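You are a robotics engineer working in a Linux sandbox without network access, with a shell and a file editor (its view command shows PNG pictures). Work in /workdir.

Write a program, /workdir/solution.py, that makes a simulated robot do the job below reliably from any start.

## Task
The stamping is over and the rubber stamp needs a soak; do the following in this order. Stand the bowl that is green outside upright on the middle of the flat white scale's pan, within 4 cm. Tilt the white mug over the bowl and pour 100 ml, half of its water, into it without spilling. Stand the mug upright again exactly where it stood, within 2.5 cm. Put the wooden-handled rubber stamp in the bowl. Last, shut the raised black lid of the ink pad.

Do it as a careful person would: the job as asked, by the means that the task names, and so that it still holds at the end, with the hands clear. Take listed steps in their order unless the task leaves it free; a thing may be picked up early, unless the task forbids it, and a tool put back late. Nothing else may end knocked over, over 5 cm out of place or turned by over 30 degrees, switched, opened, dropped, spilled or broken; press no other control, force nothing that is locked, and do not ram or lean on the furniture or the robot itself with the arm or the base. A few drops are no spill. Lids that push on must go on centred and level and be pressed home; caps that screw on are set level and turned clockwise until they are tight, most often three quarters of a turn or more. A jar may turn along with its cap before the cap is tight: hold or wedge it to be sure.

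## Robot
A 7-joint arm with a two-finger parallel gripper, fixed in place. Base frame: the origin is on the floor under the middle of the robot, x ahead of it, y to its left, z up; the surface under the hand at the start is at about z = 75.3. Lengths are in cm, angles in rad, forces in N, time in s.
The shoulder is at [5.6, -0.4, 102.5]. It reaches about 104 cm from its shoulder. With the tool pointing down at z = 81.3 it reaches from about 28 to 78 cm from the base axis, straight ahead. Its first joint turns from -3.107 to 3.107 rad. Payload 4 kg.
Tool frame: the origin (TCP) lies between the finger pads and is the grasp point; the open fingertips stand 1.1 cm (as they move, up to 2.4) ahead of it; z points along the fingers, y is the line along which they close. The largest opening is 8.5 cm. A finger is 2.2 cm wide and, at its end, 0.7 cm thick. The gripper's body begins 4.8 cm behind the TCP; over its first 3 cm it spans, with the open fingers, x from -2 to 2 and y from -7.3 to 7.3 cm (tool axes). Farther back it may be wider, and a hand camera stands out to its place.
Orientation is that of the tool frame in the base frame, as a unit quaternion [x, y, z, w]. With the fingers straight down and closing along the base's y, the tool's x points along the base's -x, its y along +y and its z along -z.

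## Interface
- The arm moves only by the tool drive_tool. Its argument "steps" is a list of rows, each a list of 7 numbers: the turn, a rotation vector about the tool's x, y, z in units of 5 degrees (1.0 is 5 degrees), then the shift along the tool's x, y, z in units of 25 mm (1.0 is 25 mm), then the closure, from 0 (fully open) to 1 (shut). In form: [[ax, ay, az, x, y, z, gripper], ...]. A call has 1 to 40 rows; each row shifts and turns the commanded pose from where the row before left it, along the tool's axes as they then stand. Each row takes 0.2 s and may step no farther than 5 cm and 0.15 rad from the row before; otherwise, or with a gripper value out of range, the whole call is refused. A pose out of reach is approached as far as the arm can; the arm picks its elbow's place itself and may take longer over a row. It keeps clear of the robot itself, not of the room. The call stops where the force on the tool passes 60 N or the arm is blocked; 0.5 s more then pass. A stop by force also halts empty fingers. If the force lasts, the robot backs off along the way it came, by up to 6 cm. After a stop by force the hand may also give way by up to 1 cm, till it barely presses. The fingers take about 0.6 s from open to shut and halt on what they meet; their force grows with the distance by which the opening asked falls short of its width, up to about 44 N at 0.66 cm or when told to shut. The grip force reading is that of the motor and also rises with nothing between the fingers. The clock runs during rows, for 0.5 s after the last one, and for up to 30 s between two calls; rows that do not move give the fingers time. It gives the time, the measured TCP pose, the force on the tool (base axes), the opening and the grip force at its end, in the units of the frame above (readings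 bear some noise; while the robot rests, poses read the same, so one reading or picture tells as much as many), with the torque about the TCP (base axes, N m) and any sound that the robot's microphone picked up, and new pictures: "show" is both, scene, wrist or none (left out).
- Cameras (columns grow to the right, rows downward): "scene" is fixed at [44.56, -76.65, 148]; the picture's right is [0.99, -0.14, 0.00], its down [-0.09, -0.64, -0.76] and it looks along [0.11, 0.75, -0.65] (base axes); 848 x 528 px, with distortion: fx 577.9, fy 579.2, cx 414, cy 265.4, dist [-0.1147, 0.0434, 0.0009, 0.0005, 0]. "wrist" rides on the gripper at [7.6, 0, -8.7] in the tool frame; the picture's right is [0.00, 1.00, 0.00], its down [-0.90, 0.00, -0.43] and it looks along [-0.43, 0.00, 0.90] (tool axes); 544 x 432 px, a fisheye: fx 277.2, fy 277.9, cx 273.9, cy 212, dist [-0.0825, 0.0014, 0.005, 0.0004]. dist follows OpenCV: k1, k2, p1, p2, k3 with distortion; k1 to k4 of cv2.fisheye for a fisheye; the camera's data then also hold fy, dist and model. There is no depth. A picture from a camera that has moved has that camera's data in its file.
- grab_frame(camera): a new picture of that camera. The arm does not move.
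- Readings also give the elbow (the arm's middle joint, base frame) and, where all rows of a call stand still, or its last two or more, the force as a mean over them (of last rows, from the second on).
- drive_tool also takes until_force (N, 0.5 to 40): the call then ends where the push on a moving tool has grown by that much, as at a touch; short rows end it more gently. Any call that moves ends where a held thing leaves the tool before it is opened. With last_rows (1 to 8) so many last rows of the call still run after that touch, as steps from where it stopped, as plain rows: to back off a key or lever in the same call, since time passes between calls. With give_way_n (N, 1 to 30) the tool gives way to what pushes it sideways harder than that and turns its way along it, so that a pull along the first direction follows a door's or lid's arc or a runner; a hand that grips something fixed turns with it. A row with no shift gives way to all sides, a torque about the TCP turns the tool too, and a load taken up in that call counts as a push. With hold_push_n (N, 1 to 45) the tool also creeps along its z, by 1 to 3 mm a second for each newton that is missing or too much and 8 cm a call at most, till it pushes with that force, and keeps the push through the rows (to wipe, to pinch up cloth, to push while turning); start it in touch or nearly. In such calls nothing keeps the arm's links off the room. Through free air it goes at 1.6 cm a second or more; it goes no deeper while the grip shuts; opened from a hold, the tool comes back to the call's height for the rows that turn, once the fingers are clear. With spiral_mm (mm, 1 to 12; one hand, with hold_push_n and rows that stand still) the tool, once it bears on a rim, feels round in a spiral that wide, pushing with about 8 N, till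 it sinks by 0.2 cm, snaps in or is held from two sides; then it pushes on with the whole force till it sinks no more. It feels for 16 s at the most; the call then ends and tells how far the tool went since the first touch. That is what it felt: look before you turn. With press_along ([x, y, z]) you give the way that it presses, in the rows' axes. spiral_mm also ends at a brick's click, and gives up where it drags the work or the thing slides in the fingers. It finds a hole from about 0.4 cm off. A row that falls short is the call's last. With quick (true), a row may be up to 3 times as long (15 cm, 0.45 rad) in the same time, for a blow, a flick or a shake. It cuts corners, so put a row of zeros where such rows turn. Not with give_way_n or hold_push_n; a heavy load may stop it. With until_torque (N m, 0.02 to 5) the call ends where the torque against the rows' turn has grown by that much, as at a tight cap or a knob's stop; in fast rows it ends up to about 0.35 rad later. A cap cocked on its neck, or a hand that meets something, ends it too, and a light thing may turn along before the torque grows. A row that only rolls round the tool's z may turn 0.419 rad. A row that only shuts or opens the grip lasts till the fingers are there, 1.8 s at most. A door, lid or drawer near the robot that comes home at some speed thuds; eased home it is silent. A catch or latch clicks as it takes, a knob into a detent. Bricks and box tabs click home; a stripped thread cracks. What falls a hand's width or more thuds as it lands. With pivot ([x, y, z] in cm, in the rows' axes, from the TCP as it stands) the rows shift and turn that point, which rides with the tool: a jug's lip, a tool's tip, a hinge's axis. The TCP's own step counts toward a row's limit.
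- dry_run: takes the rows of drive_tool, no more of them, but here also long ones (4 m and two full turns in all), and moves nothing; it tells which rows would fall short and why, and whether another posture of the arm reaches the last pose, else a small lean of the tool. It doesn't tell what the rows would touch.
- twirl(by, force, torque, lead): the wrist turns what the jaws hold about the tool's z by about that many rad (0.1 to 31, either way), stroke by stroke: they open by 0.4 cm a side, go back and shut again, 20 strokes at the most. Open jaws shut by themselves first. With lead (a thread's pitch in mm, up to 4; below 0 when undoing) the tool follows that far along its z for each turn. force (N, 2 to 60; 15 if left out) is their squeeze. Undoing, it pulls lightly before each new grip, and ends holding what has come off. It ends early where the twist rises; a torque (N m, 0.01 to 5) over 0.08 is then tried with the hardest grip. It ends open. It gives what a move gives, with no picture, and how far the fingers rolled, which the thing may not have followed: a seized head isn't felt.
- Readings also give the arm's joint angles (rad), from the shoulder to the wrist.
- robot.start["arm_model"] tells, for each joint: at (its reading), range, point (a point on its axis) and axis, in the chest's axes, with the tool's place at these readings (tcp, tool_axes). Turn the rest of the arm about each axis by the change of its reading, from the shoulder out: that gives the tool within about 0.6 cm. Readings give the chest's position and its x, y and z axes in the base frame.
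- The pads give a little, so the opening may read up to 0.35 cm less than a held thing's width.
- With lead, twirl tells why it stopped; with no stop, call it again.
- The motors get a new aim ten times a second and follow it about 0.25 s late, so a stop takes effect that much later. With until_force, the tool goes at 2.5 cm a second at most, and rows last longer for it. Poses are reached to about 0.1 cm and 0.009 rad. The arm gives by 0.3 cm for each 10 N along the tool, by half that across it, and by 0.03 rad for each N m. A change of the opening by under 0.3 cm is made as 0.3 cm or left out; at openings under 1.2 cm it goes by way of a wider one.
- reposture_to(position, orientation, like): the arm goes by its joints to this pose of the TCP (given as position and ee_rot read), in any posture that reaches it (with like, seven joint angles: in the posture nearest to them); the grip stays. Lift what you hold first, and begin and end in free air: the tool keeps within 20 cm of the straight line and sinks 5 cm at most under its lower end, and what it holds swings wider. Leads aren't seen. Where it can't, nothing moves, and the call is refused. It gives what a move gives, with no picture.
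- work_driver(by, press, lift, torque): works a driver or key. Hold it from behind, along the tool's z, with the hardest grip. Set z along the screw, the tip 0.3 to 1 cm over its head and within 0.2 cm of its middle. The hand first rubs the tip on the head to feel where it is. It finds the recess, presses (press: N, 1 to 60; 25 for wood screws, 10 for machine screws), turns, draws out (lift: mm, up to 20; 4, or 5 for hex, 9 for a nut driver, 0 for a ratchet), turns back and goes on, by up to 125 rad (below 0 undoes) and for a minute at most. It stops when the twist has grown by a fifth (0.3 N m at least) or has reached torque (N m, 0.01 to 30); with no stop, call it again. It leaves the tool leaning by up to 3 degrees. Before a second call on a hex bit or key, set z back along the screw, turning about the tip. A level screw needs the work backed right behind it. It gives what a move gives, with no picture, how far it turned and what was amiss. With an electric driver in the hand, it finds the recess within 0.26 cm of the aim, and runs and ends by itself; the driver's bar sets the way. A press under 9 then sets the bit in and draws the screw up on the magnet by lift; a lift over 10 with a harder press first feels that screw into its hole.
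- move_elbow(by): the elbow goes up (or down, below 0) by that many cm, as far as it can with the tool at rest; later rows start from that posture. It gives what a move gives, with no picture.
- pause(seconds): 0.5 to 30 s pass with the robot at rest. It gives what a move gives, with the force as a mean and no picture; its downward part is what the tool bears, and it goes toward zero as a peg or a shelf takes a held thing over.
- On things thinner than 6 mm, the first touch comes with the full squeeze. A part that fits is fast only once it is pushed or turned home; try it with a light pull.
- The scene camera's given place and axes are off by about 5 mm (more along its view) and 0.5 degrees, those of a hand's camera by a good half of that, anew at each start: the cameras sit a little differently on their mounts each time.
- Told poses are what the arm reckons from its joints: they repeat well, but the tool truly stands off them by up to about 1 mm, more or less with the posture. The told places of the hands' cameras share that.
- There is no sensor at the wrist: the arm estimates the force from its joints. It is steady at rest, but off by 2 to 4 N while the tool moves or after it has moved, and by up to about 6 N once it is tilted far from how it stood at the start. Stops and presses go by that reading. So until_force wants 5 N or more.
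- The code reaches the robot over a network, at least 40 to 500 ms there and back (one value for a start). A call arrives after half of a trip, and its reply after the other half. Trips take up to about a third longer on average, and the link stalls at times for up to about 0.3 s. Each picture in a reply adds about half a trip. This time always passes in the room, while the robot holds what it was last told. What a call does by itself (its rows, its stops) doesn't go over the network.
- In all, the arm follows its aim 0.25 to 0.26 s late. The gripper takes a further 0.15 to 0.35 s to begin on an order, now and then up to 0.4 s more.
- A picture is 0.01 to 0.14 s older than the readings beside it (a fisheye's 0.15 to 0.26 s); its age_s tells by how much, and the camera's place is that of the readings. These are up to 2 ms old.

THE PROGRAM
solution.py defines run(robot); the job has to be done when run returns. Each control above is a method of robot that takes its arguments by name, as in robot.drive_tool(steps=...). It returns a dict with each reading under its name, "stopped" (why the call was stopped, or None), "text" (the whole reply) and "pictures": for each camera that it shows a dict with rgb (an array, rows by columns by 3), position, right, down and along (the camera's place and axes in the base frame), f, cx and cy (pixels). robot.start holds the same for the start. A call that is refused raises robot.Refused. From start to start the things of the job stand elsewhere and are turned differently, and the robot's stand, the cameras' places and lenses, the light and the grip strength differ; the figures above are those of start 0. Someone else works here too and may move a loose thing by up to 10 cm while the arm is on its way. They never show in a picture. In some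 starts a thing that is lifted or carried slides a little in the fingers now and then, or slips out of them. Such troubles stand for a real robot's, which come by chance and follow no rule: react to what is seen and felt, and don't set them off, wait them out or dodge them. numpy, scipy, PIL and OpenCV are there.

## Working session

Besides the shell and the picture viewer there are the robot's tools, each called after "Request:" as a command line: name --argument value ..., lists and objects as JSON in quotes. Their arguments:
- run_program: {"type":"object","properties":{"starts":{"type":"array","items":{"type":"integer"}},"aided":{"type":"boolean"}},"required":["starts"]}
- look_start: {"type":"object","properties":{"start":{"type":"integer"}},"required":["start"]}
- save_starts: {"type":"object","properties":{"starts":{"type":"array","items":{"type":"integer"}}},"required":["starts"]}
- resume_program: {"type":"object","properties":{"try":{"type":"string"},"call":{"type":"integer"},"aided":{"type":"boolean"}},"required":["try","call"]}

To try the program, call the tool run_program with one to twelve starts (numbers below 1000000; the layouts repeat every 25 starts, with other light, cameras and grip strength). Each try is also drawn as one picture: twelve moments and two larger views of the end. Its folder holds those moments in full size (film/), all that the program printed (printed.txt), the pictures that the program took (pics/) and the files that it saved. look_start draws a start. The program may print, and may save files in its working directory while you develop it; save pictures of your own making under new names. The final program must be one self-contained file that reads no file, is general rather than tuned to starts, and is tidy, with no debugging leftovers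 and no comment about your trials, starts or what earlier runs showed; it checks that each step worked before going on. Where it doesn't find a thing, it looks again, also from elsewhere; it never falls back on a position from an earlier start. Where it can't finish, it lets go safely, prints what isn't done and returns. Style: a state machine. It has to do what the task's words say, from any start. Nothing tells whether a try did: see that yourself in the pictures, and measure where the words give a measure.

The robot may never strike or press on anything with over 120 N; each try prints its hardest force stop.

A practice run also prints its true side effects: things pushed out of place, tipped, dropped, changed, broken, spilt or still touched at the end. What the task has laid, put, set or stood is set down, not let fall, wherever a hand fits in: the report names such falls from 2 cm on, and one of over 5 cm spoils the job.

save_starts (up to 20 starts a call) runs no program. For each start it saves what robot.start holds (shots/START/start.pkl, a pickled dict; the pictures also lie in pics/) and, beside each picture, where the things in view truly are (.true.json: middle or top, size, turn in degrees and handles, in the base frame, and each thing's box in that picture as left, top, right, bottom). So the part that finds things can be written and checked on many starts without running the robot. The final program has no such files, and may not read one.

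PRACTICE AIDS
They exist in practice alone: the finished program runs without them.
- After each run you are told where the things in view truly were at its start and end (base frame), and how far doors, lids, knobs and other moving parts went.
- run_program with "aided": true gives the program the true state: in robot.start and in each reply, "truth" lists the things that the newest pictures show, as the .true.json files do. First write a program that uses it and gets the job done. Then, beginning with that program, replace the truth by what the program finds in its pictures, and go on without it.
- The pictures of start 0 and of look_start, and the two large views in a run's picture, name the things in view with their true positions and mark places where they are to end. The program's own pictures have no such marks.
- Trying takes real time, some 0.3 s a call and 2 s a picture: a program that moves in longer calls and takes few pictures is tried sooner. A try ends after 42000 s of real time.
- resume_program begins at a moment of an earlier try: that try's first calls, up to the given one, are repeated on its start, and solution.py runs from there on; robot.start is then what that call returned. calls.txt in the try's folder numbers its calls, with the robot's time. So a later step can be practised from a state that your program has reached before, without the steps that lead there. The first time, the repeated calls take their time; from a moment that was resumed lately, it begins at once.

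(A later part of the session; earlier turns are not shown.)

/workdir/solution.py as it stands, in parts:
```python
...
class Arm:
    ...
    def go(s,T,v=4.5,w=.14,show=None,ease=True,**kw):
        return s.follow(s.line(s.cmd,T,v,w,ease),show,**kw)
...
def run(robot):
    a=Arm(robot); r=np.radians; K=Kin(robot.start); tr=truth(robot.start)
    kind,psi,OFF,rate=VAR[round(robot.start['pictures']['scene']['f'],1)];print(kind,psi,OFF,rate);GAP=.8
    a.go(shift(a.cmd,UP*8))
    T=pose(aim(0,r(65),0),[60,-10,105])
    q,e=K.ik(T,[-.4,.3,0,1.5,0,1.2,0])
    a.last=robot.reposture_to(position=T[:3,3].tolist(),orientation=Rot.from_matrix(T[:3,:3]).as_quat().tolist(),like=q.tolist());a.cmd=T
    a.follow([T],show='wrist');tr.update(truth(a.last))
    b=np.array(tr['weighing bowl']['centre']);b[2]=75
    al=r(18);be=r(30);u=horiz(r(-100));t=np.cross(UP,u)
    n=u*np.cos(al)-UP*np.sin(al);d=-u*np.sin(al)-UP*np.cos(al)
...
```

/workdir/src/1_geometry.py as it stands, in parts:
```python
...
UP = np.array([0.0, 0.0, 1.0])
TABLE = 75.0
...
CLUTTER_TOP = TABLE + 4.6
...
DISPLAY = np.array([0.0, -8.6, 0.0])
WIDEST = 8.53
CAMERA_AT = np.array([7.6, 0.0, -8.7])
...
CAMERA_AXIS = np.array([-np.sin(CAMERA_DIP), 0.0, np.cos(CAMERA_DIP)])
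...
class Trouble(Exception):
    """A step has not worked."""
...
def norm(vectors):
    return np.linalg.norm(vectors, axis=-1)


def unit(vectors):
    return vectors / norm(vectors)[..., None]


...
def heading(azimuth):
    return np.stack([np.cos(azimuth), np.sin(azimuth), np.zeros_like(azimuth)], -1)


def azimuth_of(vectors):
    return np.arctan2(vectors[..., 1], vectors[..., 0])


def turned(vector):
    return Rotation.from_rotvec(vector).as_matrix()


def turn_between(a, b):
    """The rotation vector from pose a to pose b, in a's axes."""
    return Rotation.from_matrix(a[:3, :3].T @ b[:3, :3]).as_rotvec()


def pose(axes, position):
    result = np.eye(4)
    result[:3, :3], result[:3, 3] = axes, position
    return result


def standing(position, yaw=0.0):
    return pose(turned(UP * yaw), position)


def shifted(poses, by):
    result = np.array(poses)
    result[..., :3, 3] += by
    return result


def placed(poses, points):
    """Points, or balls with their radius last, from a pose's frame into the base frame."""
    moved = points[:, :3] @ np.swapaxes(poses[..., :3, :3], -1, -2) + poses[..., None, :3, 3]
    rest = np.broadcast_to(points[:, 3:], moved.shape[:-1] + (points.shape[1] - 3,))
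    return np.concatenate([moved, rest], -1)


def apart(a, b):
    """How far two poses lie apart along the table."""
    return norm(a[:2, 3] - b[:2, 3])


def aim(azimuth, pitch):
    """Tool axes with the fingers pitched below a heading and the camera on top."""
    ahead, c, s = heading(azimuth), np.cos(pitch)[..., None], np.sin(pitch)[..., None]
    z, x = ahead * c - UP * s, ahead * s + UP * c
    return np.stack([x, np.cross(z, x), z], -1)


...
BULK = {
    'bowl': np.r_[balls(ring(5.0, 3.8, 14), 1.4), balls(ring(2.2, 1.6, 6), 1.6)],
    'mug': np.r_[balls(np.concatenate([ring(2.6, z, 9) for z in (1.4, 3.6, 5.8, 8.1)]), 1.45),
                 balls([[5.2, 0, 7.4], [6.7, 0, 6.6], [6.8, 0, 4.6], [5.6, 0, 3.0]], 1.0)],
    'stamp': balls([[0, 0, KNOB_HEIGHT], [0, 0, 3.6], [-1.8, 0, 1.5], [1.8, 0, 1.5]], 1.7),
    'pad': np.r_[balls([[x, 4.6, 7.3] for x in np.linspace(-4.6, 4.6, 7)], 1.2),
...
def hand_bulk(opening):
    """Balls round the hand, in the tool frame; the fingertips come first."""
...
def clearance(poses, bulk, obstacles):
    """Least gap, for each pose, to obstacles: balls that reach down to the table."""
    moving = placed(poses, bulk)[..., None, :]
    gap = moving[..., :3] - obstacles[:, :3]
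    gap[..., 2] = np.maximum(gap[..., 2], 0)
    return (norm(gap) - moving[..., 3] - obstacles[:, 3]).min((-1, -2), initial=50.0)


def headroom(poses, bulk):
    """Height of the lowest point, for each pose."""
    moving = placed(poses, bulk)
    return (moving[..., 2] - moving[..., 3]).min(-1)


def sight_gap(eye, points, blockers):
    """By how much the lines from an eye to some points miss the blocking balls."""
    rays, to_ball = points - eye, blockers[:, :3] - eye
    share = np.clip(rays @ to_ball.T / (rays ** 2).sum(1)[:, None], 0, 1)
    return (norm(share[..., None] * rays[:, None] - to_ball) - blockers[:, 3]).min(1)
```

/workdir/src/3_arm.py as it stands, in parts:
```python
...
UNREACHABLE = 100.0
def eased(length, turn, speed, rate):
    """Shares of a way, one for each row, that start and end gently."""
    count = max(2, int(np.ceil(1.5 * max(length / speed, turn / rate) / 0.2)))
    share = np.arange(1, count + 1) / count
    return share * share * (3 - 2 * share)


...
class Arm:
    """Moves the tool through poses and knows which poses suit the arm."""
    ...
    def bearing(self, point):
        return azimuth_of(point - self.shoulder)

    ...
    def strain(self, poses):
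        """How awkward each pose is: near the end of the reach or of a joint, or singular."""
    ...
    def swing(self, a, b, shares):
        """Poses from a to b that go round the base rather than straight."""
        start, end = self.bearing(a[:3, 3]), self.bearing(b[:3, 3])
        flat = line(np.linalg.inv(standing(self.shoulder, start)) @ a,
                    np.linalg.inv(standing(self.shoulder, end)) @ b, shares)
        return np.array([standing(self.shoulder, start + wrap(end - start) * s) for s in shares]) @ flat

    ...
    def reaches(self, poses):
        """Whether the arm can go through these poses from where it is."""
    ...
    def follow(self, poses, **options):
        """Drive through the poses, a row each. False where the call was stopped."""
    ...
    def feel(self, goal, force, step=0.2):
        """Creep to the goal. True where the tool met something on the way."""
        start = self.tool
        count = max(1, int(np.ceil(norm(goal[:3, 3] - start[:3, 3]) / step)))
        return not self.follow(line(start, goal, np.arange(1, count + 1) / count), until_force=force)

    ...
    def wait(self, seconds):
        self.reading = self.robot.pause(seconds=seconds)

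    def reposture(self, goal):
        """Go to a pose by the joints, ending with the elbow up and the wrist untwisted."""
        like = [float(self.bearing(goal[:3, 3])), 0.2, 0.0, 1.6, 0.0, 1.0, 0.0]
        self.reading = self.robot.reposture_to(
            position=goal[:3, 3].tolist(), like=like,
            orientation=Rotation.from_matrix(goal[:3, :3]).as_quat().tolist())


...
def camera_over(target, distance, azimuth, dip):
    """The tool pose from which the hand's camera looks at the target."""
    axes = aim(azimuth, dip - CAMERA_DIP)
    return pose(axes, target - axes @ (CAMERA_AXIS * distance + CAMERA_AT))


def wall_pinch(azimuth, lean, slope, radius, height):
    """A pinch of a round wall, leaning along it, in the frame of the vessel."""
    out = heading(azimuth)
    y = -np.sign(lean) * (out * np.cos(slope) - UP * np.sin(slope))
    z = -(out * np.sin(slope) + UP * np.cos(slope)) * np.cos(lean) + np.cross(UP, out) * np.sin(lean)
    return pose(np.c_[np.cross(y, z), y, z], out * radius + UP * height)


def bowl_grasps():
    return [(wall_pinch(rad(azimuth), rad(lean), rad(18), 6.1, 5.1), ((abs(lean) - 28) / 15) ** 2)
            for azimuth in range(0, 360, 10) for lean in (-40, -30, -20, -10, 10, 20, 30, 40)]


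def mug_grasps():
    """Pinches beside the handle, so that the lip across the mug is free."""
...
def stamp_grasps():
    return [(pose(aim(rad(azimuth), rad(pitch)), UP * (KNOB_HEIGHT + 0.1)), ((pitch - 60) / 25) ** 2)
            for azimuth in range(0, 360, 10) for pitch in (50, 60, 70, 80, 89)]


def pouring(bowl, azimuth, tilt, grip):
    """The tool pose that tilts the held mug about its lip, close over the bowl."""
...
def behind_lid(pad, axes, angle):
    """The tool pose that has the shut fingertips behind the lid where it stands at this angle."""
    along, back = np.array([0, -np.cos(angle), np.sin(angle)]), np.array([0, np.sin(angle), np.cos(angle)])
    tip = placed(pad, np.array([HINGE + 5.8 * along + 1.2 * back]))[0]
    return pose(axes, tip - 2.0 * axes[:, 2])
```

```bash
cd /workdir && sed -i 's/    y = -np.sign(lean) \* (out/    y = np.sign(lean) * (out/' src/3_arm.py && cat > src/4_job.py <<'E'

# ---------------------------------------------------------------- the job

AMOUNT, SHORTFALL = 100.0, 6.0
FIRST_TILT, ML_PER_RAD = rad(58), 6.0 / rad(1)
OPENINGS = {'bowl': 4.3, 'mug': 2.9, 'stamp': 6.2}
HELD_WIDTHS = {'bowl': (0.3, 2.2), 'mug': (0.3, 1.6), 'stamp': (1.0, 3.6)}
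TURNS = rad(np.arange(0, 360, 15))


def way_out(tool):
    """The upward direction in the plane of the finger pads."""
    return unit(UP - tool[:3, 1] * tool[2, 1])


def crowding(gaps):
    return (np.maximum(2.5 - gaps, 0) / 0.8) ** 2 + UNREACHABLE * (gaps < -0.3)


class Job:
    """The states of the job, each of which returns the next, and the skills they share."""

    def __init__(self, robot):
        self.robot, self.arm = robot, Arm(robot)
        self.places = {}
        self.clutter = np.zeros((0, 4))
        self.held = self.grip = self.mug_home = self.tare = self.tilt = None
        self.poured = 0.0
        self.done = set()

    # -- moving

    def load(self):
        """Balls round the held thing, in the tool frame."""
        return placed(np.linalg.inv(self.grip), BULK[self.held]) if self.held else np.zeros((0, 4))

    def bulk(self):
        return np.r_[hand_bulk(max(self.arm.opening, self.arm.width)), self.load()]

    def obstacles(self, *but):
        return np.concatenate([self.clutter] + [placed(place, BULK[name]) for name, place in self.places.items()
                                                if name in BULK and name not in (self.held, *but)])

    def check_load(self):
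        if self.held and self.arm.width < HELD_WIDTHS[self.held][0]:
            name, self.held = self.held, None
            self.places[name] = standing(np.r_[(self.arm.tool @ np.linalg.inv(self.grip))[:2, 3], TABLE])
            raise Trouble(f'the {name} has slipped out of the fingers')

    def move(self, goal, **options):
        if self.held:
            options = {'speed': 10.0, 'rate': 0.4, **options}
        arrived = self.arm.move(goal, **options)
        self.check_load()
        if not arrived:
            raise Trouble('the arm was stopped on its way')

    def travel(self, goal):
        """Go to the goal by the lowest way that keeps clear of everything."""
        start, bulk, obstacles = self.arm.tool, self.bulk(), self.obstacles()
        for level in min(start[2, 3], goal[2, 3]) + np.arange(40):
            a, b = (shifted(end, UP * max(level - end[2, 3], 0)) for end in (start, goal))
            way = self.arm.swing(a, b, np.linspace(0, 1, 24))
            if clearance(way, bulk, obstacles).min() > 2.0 and headroom(way, bulk).min() > CLUTTER_TOP + 1.5:
                break
        for corner in (a, b, goal):
            if norm(corner[:3, 3] - self.arm.tool[:3, 3]) > 0.3 or norm(turn_between(corner, self.arm.tool)) > 0.02:
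                self.move(corner, round_base=True)

    def choose(self, ways, costs):
        """The index of the cheapest of some ways, each a list of poses, that the arm can go."""
        costs = costs + self.arm.strain(ways).max(-1)
        for index in np.argsort(costs)[:15]:
            if costs[index] < UNREACHABLE and self.arm.reaches(ways[index]):
                return index
        raise Trouble('no way is within reach')

    # -- looking

    def see(self, *cameras):
        blockers = np.r_[self.arm.bulk(), placed(self.arm.tool, self.load())]
        return [View(self.robot.grab_frame(camera=camera)['pictures'][camera], blockers) for camera in cameras]

    def look_at(self, target, distance, azimuth=None, dip=rad(75)):
        """Bring the hand's camera to a point, as nearly from the wanted side as the arm can."""
        azimuth = self.arm.bearing(target) if azimuth is None else azimuth
        changes = rad([(a, d) for a in range(-45, 46, 15) for d in range(-20, 41, 10)])
        tools = np.array([camera_over(target, distance, azimuth + a, dip + d) for a, d in changes])
        costs = (changes ** 2).sum(1) * 10 + crowding(clearance(tools, self.bulk(), self.obstacles()) - 1.5)
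        self.arm.opening = WIDEST
        self.travel(tools[self.choose(tools[:, None], costs)])

    def update(self, views):
        """Follow what has been moved and take up what has not been seen yet."""
        for name in MODELS:
            if name != self.held:
                place = find(name, views, self.places.get(name))
                if place is not None:
                    self.places[name] = place

    def search(self, name):
        """Look over the table from one place after another till the thing shows."""
        known = [place[:3, 3] for place in self.places.values()] or [self.arm.tool[:3, 3]]
        middle = self.arm.bearing(np.mean(known, 0))
        for side, radius in ((0, 65), (0, 40), (-35, 70), (-35, 42), (35, 70), (35, 42), (70, 55), (-70, 55)):
            spot = self.arm.shoulder + heading(middle + rad(side)) * radius
            self.look_at(np.r_[spot[:2], TABLE], 42, dip=rad(80))
            self.update(self.see('wrist', 'scene'))
            if name in self.places:
                return
        raise Trouble(f'the {name} is not to be seen')

    def inspect(self, name):
        """Find where a thing stands now, from close by."""
        for side in (0, 0, 30, -30):
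            if name not in self.places:
                self.search(name)
            before = self.places[name]
            target = before[:3, 3] + UP * MODELS[name].middle
            self.look_at(target, MODELS[name].distance, self.arm.bearing(target) + rad(side))
            views = self.see('wrist', 'scene')
            del self.places[name]
            place = find(name, views[:1], before)
            self.update(views)
            if place is not None:
                self.places[name] = place
                if apart(place, before) < 4:
                    return place
        raise Trouble(f'the {name} cannot be made out')

    def has_moved(self, name):
        """Look once more, from where the hand is, at a thing that it is about to reach."""
        before = self.places[name]
        place = find(name, self.see('wrist', 'scene'), before)
        if place is None or apart(place, before) < 1.0:
            return False
        self.places[name] = place
        return True

    # -- handling

    def pick(self, name, grasps, onward):
        """Take a thing by the grasp that best suits its surroundings and the ways it may go on."""
        bulk, obstacles = hand_bulk(OPENINGS[name]), self.obstacles(name)
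        ways, costs = [], []
        for grasp, cost in grasps:
            tool = self.places[name] @ grasp
            way = np.array([shifted(tool, way_out(tool) * 5), tool, shifted(tool, UP * 7)])
            later = onward(grasp)
            turns = 3 - np.einsum('nij,ij->n', later[:, 0, :3, :3], tool[:3, :3])
            ways.append([*way, *later[np.argmin(self.arm.strain(later).max(-1) + turns)]])
            costs.append(cost + crowding(clearance(way[:2], bulk, obstacles).min()))
        best = self.choose(np.array(ways), np.array(costs))
        over, tool = ways[best][:2]
        self.arm.opening = OPENINGS[name]
        self.travel(shifted(over, UP * 2))
        self.move(over)
        if self.has_moved(name):
            raise Trouble(f'the {name} has been moved')
        met = self.arm.feel(tool, 8, step=0.5)
        if met or self.has_moved(name):
            self.move(over)
            raise Trouble(f'the {name} is not where the fingers went')
        self.arm.grip(0.0)
        least, most = HELD_WIDTHS[name]
        if not least < self.arm.width < most:
            self.arm.grip(OPENINGS[name])
            self.move(over)
            raise Trouble(f'the fingers have missed the {name}')
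        self.held, self.grip = name, grasps[best][0]

    def put(self, targets, overshoot=1.5, support=None):
        """Set the held thing down at the handiest of some poses. False where its support has moved."""
        name, tools = self.held, targets @ self.grip
        gaps = clearance(tools, hand_bulk(OPENINGS[name]), self.obstacles(support))
        turns = 3 - np.einsum('nij,ij->n', tools[:, :3, :3], self.arm.tool[:3, :3])
        best = self.choose(np.stack([shifted(tools, UP * 6), tools], 1), crowding(gaps) + turns)
        tool = tools[best]
        self.travel(shifted(tool, UP * 6))
        if support and self.has_moved(support):
            return False
        self.move(shifted(tool, UP * 2))
        for _ in range(3):
            met = self.arm.feel(shifted(tool, -UP * overshoot), 6)
            if not met or self.arm.tool[2, 3] < tool[2, 3] + 0.6:
                break
        self.held, self.places[name] = None, targets[best]
        self.arm.grip(OPENINGS[name] - 0.5)
        self.move(shifted(self.arm.tool, way_out(tool) * 6), speed=6.0)
        return True

    def recover(self):
        """After a trouble: put back what is held and get the hand clear."""
        if self.held:
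            thing = self.arm.tool @ np.linalg.inv(self.grip)
            upright = standing(np.zeros(3), azimuth_of(thing[:3, 0])) @ self.grip
            self.move(pose(upright[:3, :3], self.arm.tool[:3, 3] + UP * 2))
            self.put(self.places[self.held][None])
        self.move(shifted(self.arm.tool, UP * max(TABLE + 18 - self.arm.tool[2, 3], 0)))

    # -- states

    def survey(self):
        self.update([View(picture, self.arm.bulk()) for picture in self.robot.start['pictures'].values()])
        self.move(shifted(self.arm.tool, UP * max(TABLE + 38 - self.arm.tool[2, 3], 0)))
        known = [place[:3, 3] for place in self.places.values()] or [self.arm.tool[:3, 3]]
        azimuth = self.arm.bearing(np.mean(known, 0))
        spot = self.arm.shoulder + heading(azimuth) * 60
        self.arm.reposture(camera_over(np.r_[spot[:2], TABLE], 50, azimuth, rad(82)))
        views = self.see('wrist', 'scene')
        self.update(views)
        self.clutter = find_clutter(views, self.places)
        for name in ('scale', 'bowl', 'mug', 'stamp', 'pad'):
            if name not in self.places:
                self.search(name)
        return self.check_bowl

    def check_bowl(self):
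        self.done.discard('bowl')
        scale, bowl = self.inspect('scale'), self.inspect('bowl')
        if apart(bowl, scale) > 2.0:
            return self.pick_bowl
        self.done.add('bowl')
        return self.check_mug

    def on_pan(self):
        return np.array([standing(self.places['scale'][:3, 3], turn) for turn in TURNS])

    def pick_bowl(self):
        targets = self.on_pan()
        self.pick('bowl', bowl_grasps(), lambda grasp: shifted(targets @ grasp, UP * 6)[:, None])
        return self.place_bowl

    def place_bowl(self):
        return self.check_bowl if self.put(self.on_pan(), support='scale') else self.place_bowl

    def check_mug(self):
        self.done.discard('mug')
        mug = self.inspect('mug')
        if 'water' not in self.done or apart(mug, self.mug_home) > 1.3:
            return self.pick_mug
        self.done.add('mug')
        return self.check_stamp

    def pours(self, grip):
        """For each way that the lip may point, some poses of a pour."""
        return np.array([[pouring(self.places['bowl'], turn, rad(tilt), grip) for tilt in (0, 35, 70)]
                         for turn in TURNS])

    def pick_mug(self):
        if 'water' in self.done:
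            self.pick('mug', mug_grasps(), lambda grasp: (self.mug_home @ grasp)[None, None])
            return self.return_mug
        self.pick('mug', mug_grasps(), self.pours)
        if self.mug_home is None:
            self.mug_home = self.places['mug']
        return self.weigh

    def choose_pour(self):
        ways = self.pours(self.grip)
        gaps = clearance(ways, hand_bulk(0.8), self.obstacles()).min(-1)
        turns = 3 - np.einsum('nij,ij->n', ways[:, 0, :3, :3], self.arm.tool[:3, :3])
        return TURNS[self.choose(ways, crowding(gaps) + turns)]

    def read_scale(self):
        """Hold the mug where the hand's camera sees past it to the display, and read that."""
        over_bowl = shifted(pouring(self.places['bowl'], self.choose_pour(), 0.0, self.grip), UP * 1.5)
        steps = [(x, y, turn) for x in range(-14, 15, 2) for y in range(-14, 15, 2) for turn in (-25, 0, 25)]
        tools = np.array([pose(turned(UP * rad(turn)) @ over_bowl[:3, :3], over_bowl[:3, 3] + [x, y, 0])
                          for x, y, turn in steps])
        costs = norm(np.array(steps) / [8, 8, 40]) ** 2 + crowding(clearance(tools, self.bulk(), self.obstacles()))
        corners = placed(self.places['scale'], DISPLAY + [[x, y, 0] for x in (-2.5, 0, 2.5) for y in (-1, 1)])
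        for index, tool in enumerate(tools):
            eye = placed(tool, CAMERA_AT[None])[0]
            blockers = np.r_[placed(tool, self.bulk()), placed(self.places['bowl'], BULK['bowl'])]
            off_axis = np.arccos(unit(corners - eye) @ tool[:3, :3] @ CAMERA_AXIS).max()
            costs[index] += (off_axis / 0.5) ** 4 + 8 * max(1.2 - sight_gap(eye, corners, blockers).min(), 0)
        for _ in range(3):
            best = self.choose(tools[:, None], costs)
            self.travel(tools[best])
            self.arm.wait(1.5)
            views = self.see('wrist', 'scene')
            self.update(views)
            grams = read_display(views[0], self.places['scale'])
            if grams is not None:
                return grams
            costs += 5 * (norm(tools[:, :3, 3] - tools[best, :3, 3]) < 4)
        raise Trouble('the display cannot be read')

    def weigh(self):
        grams = self.read_scale()
        if self.tilt is None:
            self.tare = grams
        self.poured = grams - self.tare
        if self.poured < AMOUNT - SHORTFALL:
            return self.pour
        self.done.add('water')
        return self.return_mug

    def pour(self):
        """Tilt the mug as far as the missing water needs, slowly where it runs, and right it."""
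        if self.tilt is None:
            brink, tilt = rad(38), FIRST_TILT
        else:
            brink, tilt = self.tilt - rad(6), self.tilt + min((AMOUNT - self.poured) / ML_PER_RAD, rad(9))
        if tilt > rad(90):
            raise Trouble('the mug gives no more water')
        azimuth = self.choose_pour()
        self.travel(shifted(pouring(self.places['bowl'], azimuth, 0.0, self.grip), UP * 1.5))
        if self.has_moved('bowl'):
            return self.pour
        self.move(pouring(self.places['bowl'], azimuth, 0.0, self.grip))
        self.tilt = tilt
        angles = np.r_[brink * eased(0, brink, 1, rad(20)), np.arange(brink, tilt, rad(0.6)), [tilt] * 5,
                       tilt * (1 - eased(0, tilt, 1, rad(30))), [0.0] * 5]
        poured = self.arm.follow([pouring(self.places['bowl'], azimuth, angle, self.grip) for angle in angles])
        self.check_load()
        if not poured:
            raise Trouble('the pour was stopped')
        return self.weigh

    def return_mug(self):
        self.put(self.mug_home[None])
        return self.check_mug

    def check_stamp(self):
        self.done.discard('stamp')
        if apart(self.inspect('stamp'), self.places['bowl']) > 4.0:
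            return self.pick_stamp
        self.done.add('stamp')
        return self.check_lid

    def in_bowl(self):
        return np.array([standing(self.places['bowl'][:3, 3] + UP * 1.2, turn) for turn in TURNS])

    def pick_stamp(self):
        targets = self.in_bowl()
        self.pick('stamp', stamp_grasps(), lambda grasp: shifted(targets @ grasp, UP * 6)[:, None])
        return self.place_stamp

    def place_stamp(self):
        return self.check_stamp if self.put(self.in_bowl(), 0.6, 'bowl') else self.place_stamp

    def check_lid(self):
        pad = self.places['pad']
        self.look_at(pad[:3, 3], 24, dip=rad(85))
        if lid_is_shut(self.see('wrist')[0], pad):
            self.done.add('lid')
            return self.review
        self.inspect('pad')
        return self.shut_lid

    def shut_lid(self):
        """Fold the lid down with the shut fingertips and press it home."""
        pad = self.places['pad']
        choices = [(turn, pitch) for turn in TURNS for pitch in rad([60, 70, 80, 89])]
        ways = np.array([[behind_lid(pad, aim(turn, pitch), rad(angle)) for angle in (122, 60, 0)]
                         for turn, pitch in choices])
        gaps = np.minimum(clearance(ways, hand_bulk(0.0), self.obstacles('pad')).min(-1),
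                          clearance(ways[:, 0], hand_bulk(0.0), placed(pad, BULK['pad'])) + 1.5)
        axes = aim(*choices[self.choose(ways, crowding(gaps) + (ways[:, 0, 2, 2] + 1) * 10)])
        behind = behind_lid(pad, axes, rad(122))
        self.arm.opening = 0.0
        self.travel(shifted(behind, UP * 5))
        if self.has_moved('pad'):
            raise Trouble('the pad has been moved')
        if self.arm.feel(behind, 6, step=0.5):
            raise Trouble('the fingertips met something behind the lid')
        self.arm.follow([behind_lid(pad, axes, rad(angle)) for angle in np.linspace(122, 8, 30)], until_force=30)
        self.arm.feel(shifted(behind_lid(pad, axes, 0.0), -UP * 1.5), 10)
        self.move(shifted(self.arm.tool, UP * 10))
        return self.check_lid

    def review(self):
        """With the hand clear, see that everything is still in its place."""
        self.look_at((self.places['bowl'][:3, 3] + self.places['mug'][:3, 3]) / 2, 40)
        self.update(self.see('wrist', 'scene'))
        if apart(self.places['bowl'], self.places['scale']) > 3.0:
            return self.check_bowl
        if apart(self.places['mug'], self.mug_home) > 2.0:
            return self.check_mug
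        return None


STEPS = {'bowl': 'stand the bowl on the scale', 'water': 'pour 100 ml into the bowl',
         'mug': 'stand the mug back', 'stamp': 'put the stamp in the bowl', 'lid': 'shut the ink pad'}
MOST_TROUBLES, MOST_STATES = 12, 80


def run(robot):
    job = Job(robot)
    state = checkpoint = job.survey
    troubles = 0
    for _ in range(MOST_STATES):
        if state is None or troubles >= MOST_TROUBLES:
            break
        if state.__name__.startswith('check_'):
            checkpoint = state
        try:
            state = state()
        except (Trouble, robot.Refused) as trouble:
            print(f'{state.__name__}: {trouble}')
            troubles += 1
            state = checkpoint
            try:
                job.recover()
            except (Trouble, robot.Refused) as further:
                print(f'recover: {further}')
    if job.held:
        job.recover()
    undone = [text for step, text in STEPS.items() if step not in job.done]
    print('Not done: ' + '; '.join(undone) if undone else f'Done; the scale showed {job.poured:.0f} ml.')
E
cat > dev/fake_vision.py <<'E'

# ---- DEV: truth-based stand-in for the vision part
import collections
Model = collections.namedtuple('Model', 'middle distance')
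MODELS = {'scale': Model(0, 34), 'bowl': Model(3, 26), 'mug': Model(6, 26), 'stamp': Model(4, 24), 'pad': Model(2, 26), 'flask': Model(8, 30)}
class View:
    def __init__(s, picture, blockers): s.picture = picture
def true_pose(name, T):
    key = {'scale': 'table scale pan', 'bowl': 'weighing bowl', 'mug': 'mug', 'stamp': 'rubber stamp', 'pad': 'ink pad', 'flask': 'vacuum flask'}[name]
    t = T.get(key)
    if t is None: return None
    yaw = rad(t.get('yaw', 0))
    if name == 'scale': return standing(np.array(t['top']), yaw)
    p = np.r_[t['centre'][:2], t['foot_top_z'][0]]
    if name == 'mug': p = p - 1.9 * heading(yaw)
    return standing(p, yaw)
def find(name, views, near=None): return true_pose(name, DEV['truth'])
def find_clutter(views, places): return np.zeros((0, 4))
def read_display(view, scale): return 223 + 100 * (DEV['job'].tilt is not None)
def lid_is_shut(view, pad): return DEV['truth']['ink pad lid']['now'] < 5
E
cat > dev/shim.py <<'E'


# ---- DEV: logging wrapper
import json, time, traceback
DEV = {'truth': {}, 'n': 0}
def log(*a):
    with open('log.txt', 'a') as f: print(*a, file=f)
def brief(T): return None if T is None else [round(float(x), 2) for x in (*T[:3, 3], np.degrees(azimuth_of(T[:3, 0])), np.degrees(np.arccos(np.clip(T[2, 2], -1, 1))))]
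class Spy:
    def __init__(s, robot):
        s.robot = robot; s.Refused = robot.Refused; s.start = robot.start; s.note('start', {}, robot.start)
    def note(s, name, kw, r):
        T = {t['name']: t for t in r.get('truth', [])}
        pics = list(r.get('pictures') or {})
        if pics: DEV['truth'].update(T)
        job = DEV.get('job')
        rec = dict(n=DEV['n'], call=name, state=DEV.get('state'), pics=pics, truth=T if pics else None, held=job and job.held,
                   grip=job.grip.tolist() if job and job.held else None, opt={k: v for k, v in kw.items() if k != 'steps'}, rows=len(kw.get('steps', [])),
                   places={k: v.tolist() for k, v in job.places.items()} if job and pics else None,
                   **{k: r.get(k) for k in ('time', 'position', 'ee_rot', 'grip_width', 'ft_force', 'stopped', 'joint angles', 'elbow', 'would fall short')})
        rec['text'] = r.get('text') if r.get('stopped') or 'sound' in str(r.get('text')) or name == 'dry_run' else None
        with open('calls.jsonl', 'a') as f: f.write(json.dumps(rec, default=lambda x: np.asarray(x).tolist()) + '\n')
    def __getattr__(s, name):
        def call(**kw):
            r = getattr(s.robot, name)(**kw); DEV['n'] += 1; s.note(name, kw, r); return r
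        return call
def spy_on(name):
    f = getattr(Job, name)
    def g(self):
        DEV['job'] = self; DEV['state'] = name; t = time.process_time()
        log('STATE', name, 'call', DEV['n'], 't', self.arm.reading['time'], 'q', np.round(self.arm.reading['joint angles'], 2).tolist())
        try: return f(self)
        except Exception as e:
            log('  EXC', repr(e)); raise
        finally: log('  cpu %.1f' % (time.process_time() - t), {k: brief(v) for k, v in self.places.items() if k in name}, 'poured', self.poured if name == 'weigh' else '', 'tilt', np.degrees(self.tilt or 0) if name == 'weigh' else '')
    g.__name__ = name; setattr(Job, name, g)
for _n in [n for n in vars(Job) if n.split('_')[0] in ('survey', 'check', 'pick', 'place', 'weigh', 'pour', 'return', 'shut', 'review', 'recover', 'read') and n not in ('check_load', 'pick', 'read_scale')]: spy_on(_n)
real_run = run
def run(robot):
    real_run(Spy(robot))
E
cat > dev/nopour.py <<'E'
FIRST_TILT = rad(39)
_read = read_display
def read_display(view, scale):
    g = _read(view, scale); log('  display', g)
    return None if g is None else g + (100 if DEV['job'].tilt is not None and g < 260 else 0)
E
cat > build.sh <<'E'
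#!/bin/bash
# build.sh [fake] [log] [nopour]
V=src/2_vision.py; X=""
for a in "$@"; do case $a in fake) V=dev/fake_vision.py;; log) X="$X dev/shim.py";; *) X="$X dev/$a.py";; esac; done
cat src/1_geometry.py $V src/3_arm.py src/4_job.py $X > solution.py
python3 -c "import solution" && wc -l solution.py
E
chmod +x build.sh; ./build.sh fake log nopour
cat > dev/mock.py <<'E'
"""Kinematics-free mock robot, to catch plain bugs before a real try."""
import sys,pickle,json,numpy as np,os
sys.path.insert(0,'/workdir');os.chdir('/workdir/tmp')
import solution as S
from scipy.spatial.transform import Rotation as Rot
class R:
    class Refused(Exception):pass
    def __init__(s,i):
        s.start=pickle.load(open(f'/workdir/shots/{i}/start.pkl','rb'));s.T={}
        for c in('scene','wrist'):
            d=json.load(open(f'/workdir/shots/{i}/pics/000_{c}.true.json'))
            for t in d: s.T[t['name']]=t
        s.start['truth']=list(s.T.values());s.P=S.pose(Rot.from_quat(s.start['ee_rot']).as_matrix(),s.start['position']);s.w=8.5;s.t=0
    def rep(s,**k):
        j=S.DEV.get('job')
        if j and S.DEV['state']=='place_bowl': s.T['weighing bowl'].update(centre=s.T['table scale pan']['top'],foot_top_z=[76.8,81.8])
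        if j and S.DEV['state']=='place_stamp': s.T['rubber stamp'].update(centre=s.T['table scale pan']['top'],foot_top_z=[78,81.8])
        if j and S.DEV['state']=='shut_lid': s.T['ink pad lid']['now']=0
        return dict(s.start,position=s.P[:3,3].tolist(),ee_rot=Rot.from_matrix(s.P[:3,:3]).as_quat().tolist(),grip_width=s.w,time=s.t,truth=list(s.T.values()),**k)
    def drive_tool(s,steps,**k):
        assert len(steps)<=40
        for r in steps:
            r=np.array(r);assert np.linalg.norm(r[:3])*np.radians(5)<=.15 and np.linalg.norm(r[3:6])<=2,r
            s.P=s.P@S.pose(S.turned(r[:3]*np.radians(5)),r[3:6]*2.5);s.t+=.2;s.w=max(1.1,8.53*(1-r[6]))
        s.t+=.5
        return s.rep(pictures={})
    def dry_run(s,steps): assert len(steps)<=40;return {'would fall short':None}
    def pause(s,seconds): return s.rep(pictures={})
    def grab_frame(s,camera): return s.rep()
    def reposture_to(s,position,orientation,like): s.P=S.pose(Rot.from_quat(orientation).as_matrix(),position);return s.rep(pictures={})
for i in sys.argv[1:]:
    for f in('log.txt','calls.jsonl'):
        if os.path.exists(f):os.remove(f)
    S.DEV.clear();S.DEV.update(truth={},n=0)
    r=R(int(i));S.run(r);print(i,r.t,S.DEV['n'])
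E
time python3 dev/mock.py 0 5 20; cat tmp/log.txt | cut -c1-150
```

```text
820 solution.pyTraceback (most recent call last):
  File "/workdir/dev/mock.py", line 35, in <module>
    r=R(int(i));S.run(r);print(i,r.t,S.DEV['n'])
  File "/workdir/dev/mock.py", line 12, in __init__
    for t in d: s.T[t['name']]=t
                    ~^^^^^^^^
TypeError: string indices must be integers, not 'str'

real	0m0.729s
user	0m0.710s
sys	0m0.102s
cat: tmp/log.txt: No such file or directory
```

```bash
cd /workdir && sed -i "s/for t in d: s.T/for t in d['things']: s.T/" dev/mock.py && time python3 dev/mock.py 0 5 20; cat tmp/log.txt | cut -c1-150 | grep -v STATE
```

```text
Done; the scale showed 100 ml.
0 130.1000000000009 132
Done; the scale showed 100 ml.
5 136.10000000000068 132
Done; the scale showed 100 ml.
20 134.10000000000076 132
  cpu 0.0 {} poured  tilt 
  cpu 0.0 {'bowl': [72.0, 0.0, 75.0, 180.0, 0.0]} poured  tilt 
  cpu 0.2 {'bowl': [72.0, 0.0, 75.0, 180.0, 0.0]} poured  tilt 
  cpu 0.0 {'bowl': [78.0, -29.7, 76.8, 150.0, 0.0]} poured  tilt 
  cpu 0.0 {'bowl': [78.0, -29.7, 76.8, 180.0, 0.0]} poured  tilt 
  cpu 0.0 {'mug': [54.59, -9.43, 75.0, 173.0, 0.0]} poured  tilt 
  cpu 0.8 {'mug': [54.59, -9.43, 75.0, 173.0, 0.0]} poured  tilt 
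  display 223
  cpu 0.4 {} poured 0 tilt 0.0
  cpu 0.0 {} poured  tilt 
  display 323
  cpu 0.3 {} poured 100 tilt 39.0
  cpu 0.0 {'mug': [54.59, -9.43, 75.0, 173.0, 0.0]} poured  tilt 
  cpu 0.0 {'mug': [54.59, -9.43, 75.0, 173.0, 0.0]} poured  tilt 
  cpu 0.0 {'stamp': [58.3, -60.2, 75.0, -170.0, 0.0]} poured  tilt 
  cpu 0.1 {'stamp': [58.3, -60.2, 75.0, -170.0, 0.0]} poured  tilt 
  cpu 0.1 {'stamp': [78.0, -29.7, 78.0, -165.0, 0.0]} poured  tilt 
  cpu 0.0 {'stamp': [78.0, -29.7, 78.0, -170.0, 0.0]} poured  tilt 
  cpu 0.0 {} poured  tilt 
  cpu 0.1 {} poured  tilt 
  cpu 0.0 {} poured  tilt 
  cpu 0.0 {} poured  tilt 
real	0m7.424s
user	0m6.959s
sys	0m0.574s
```

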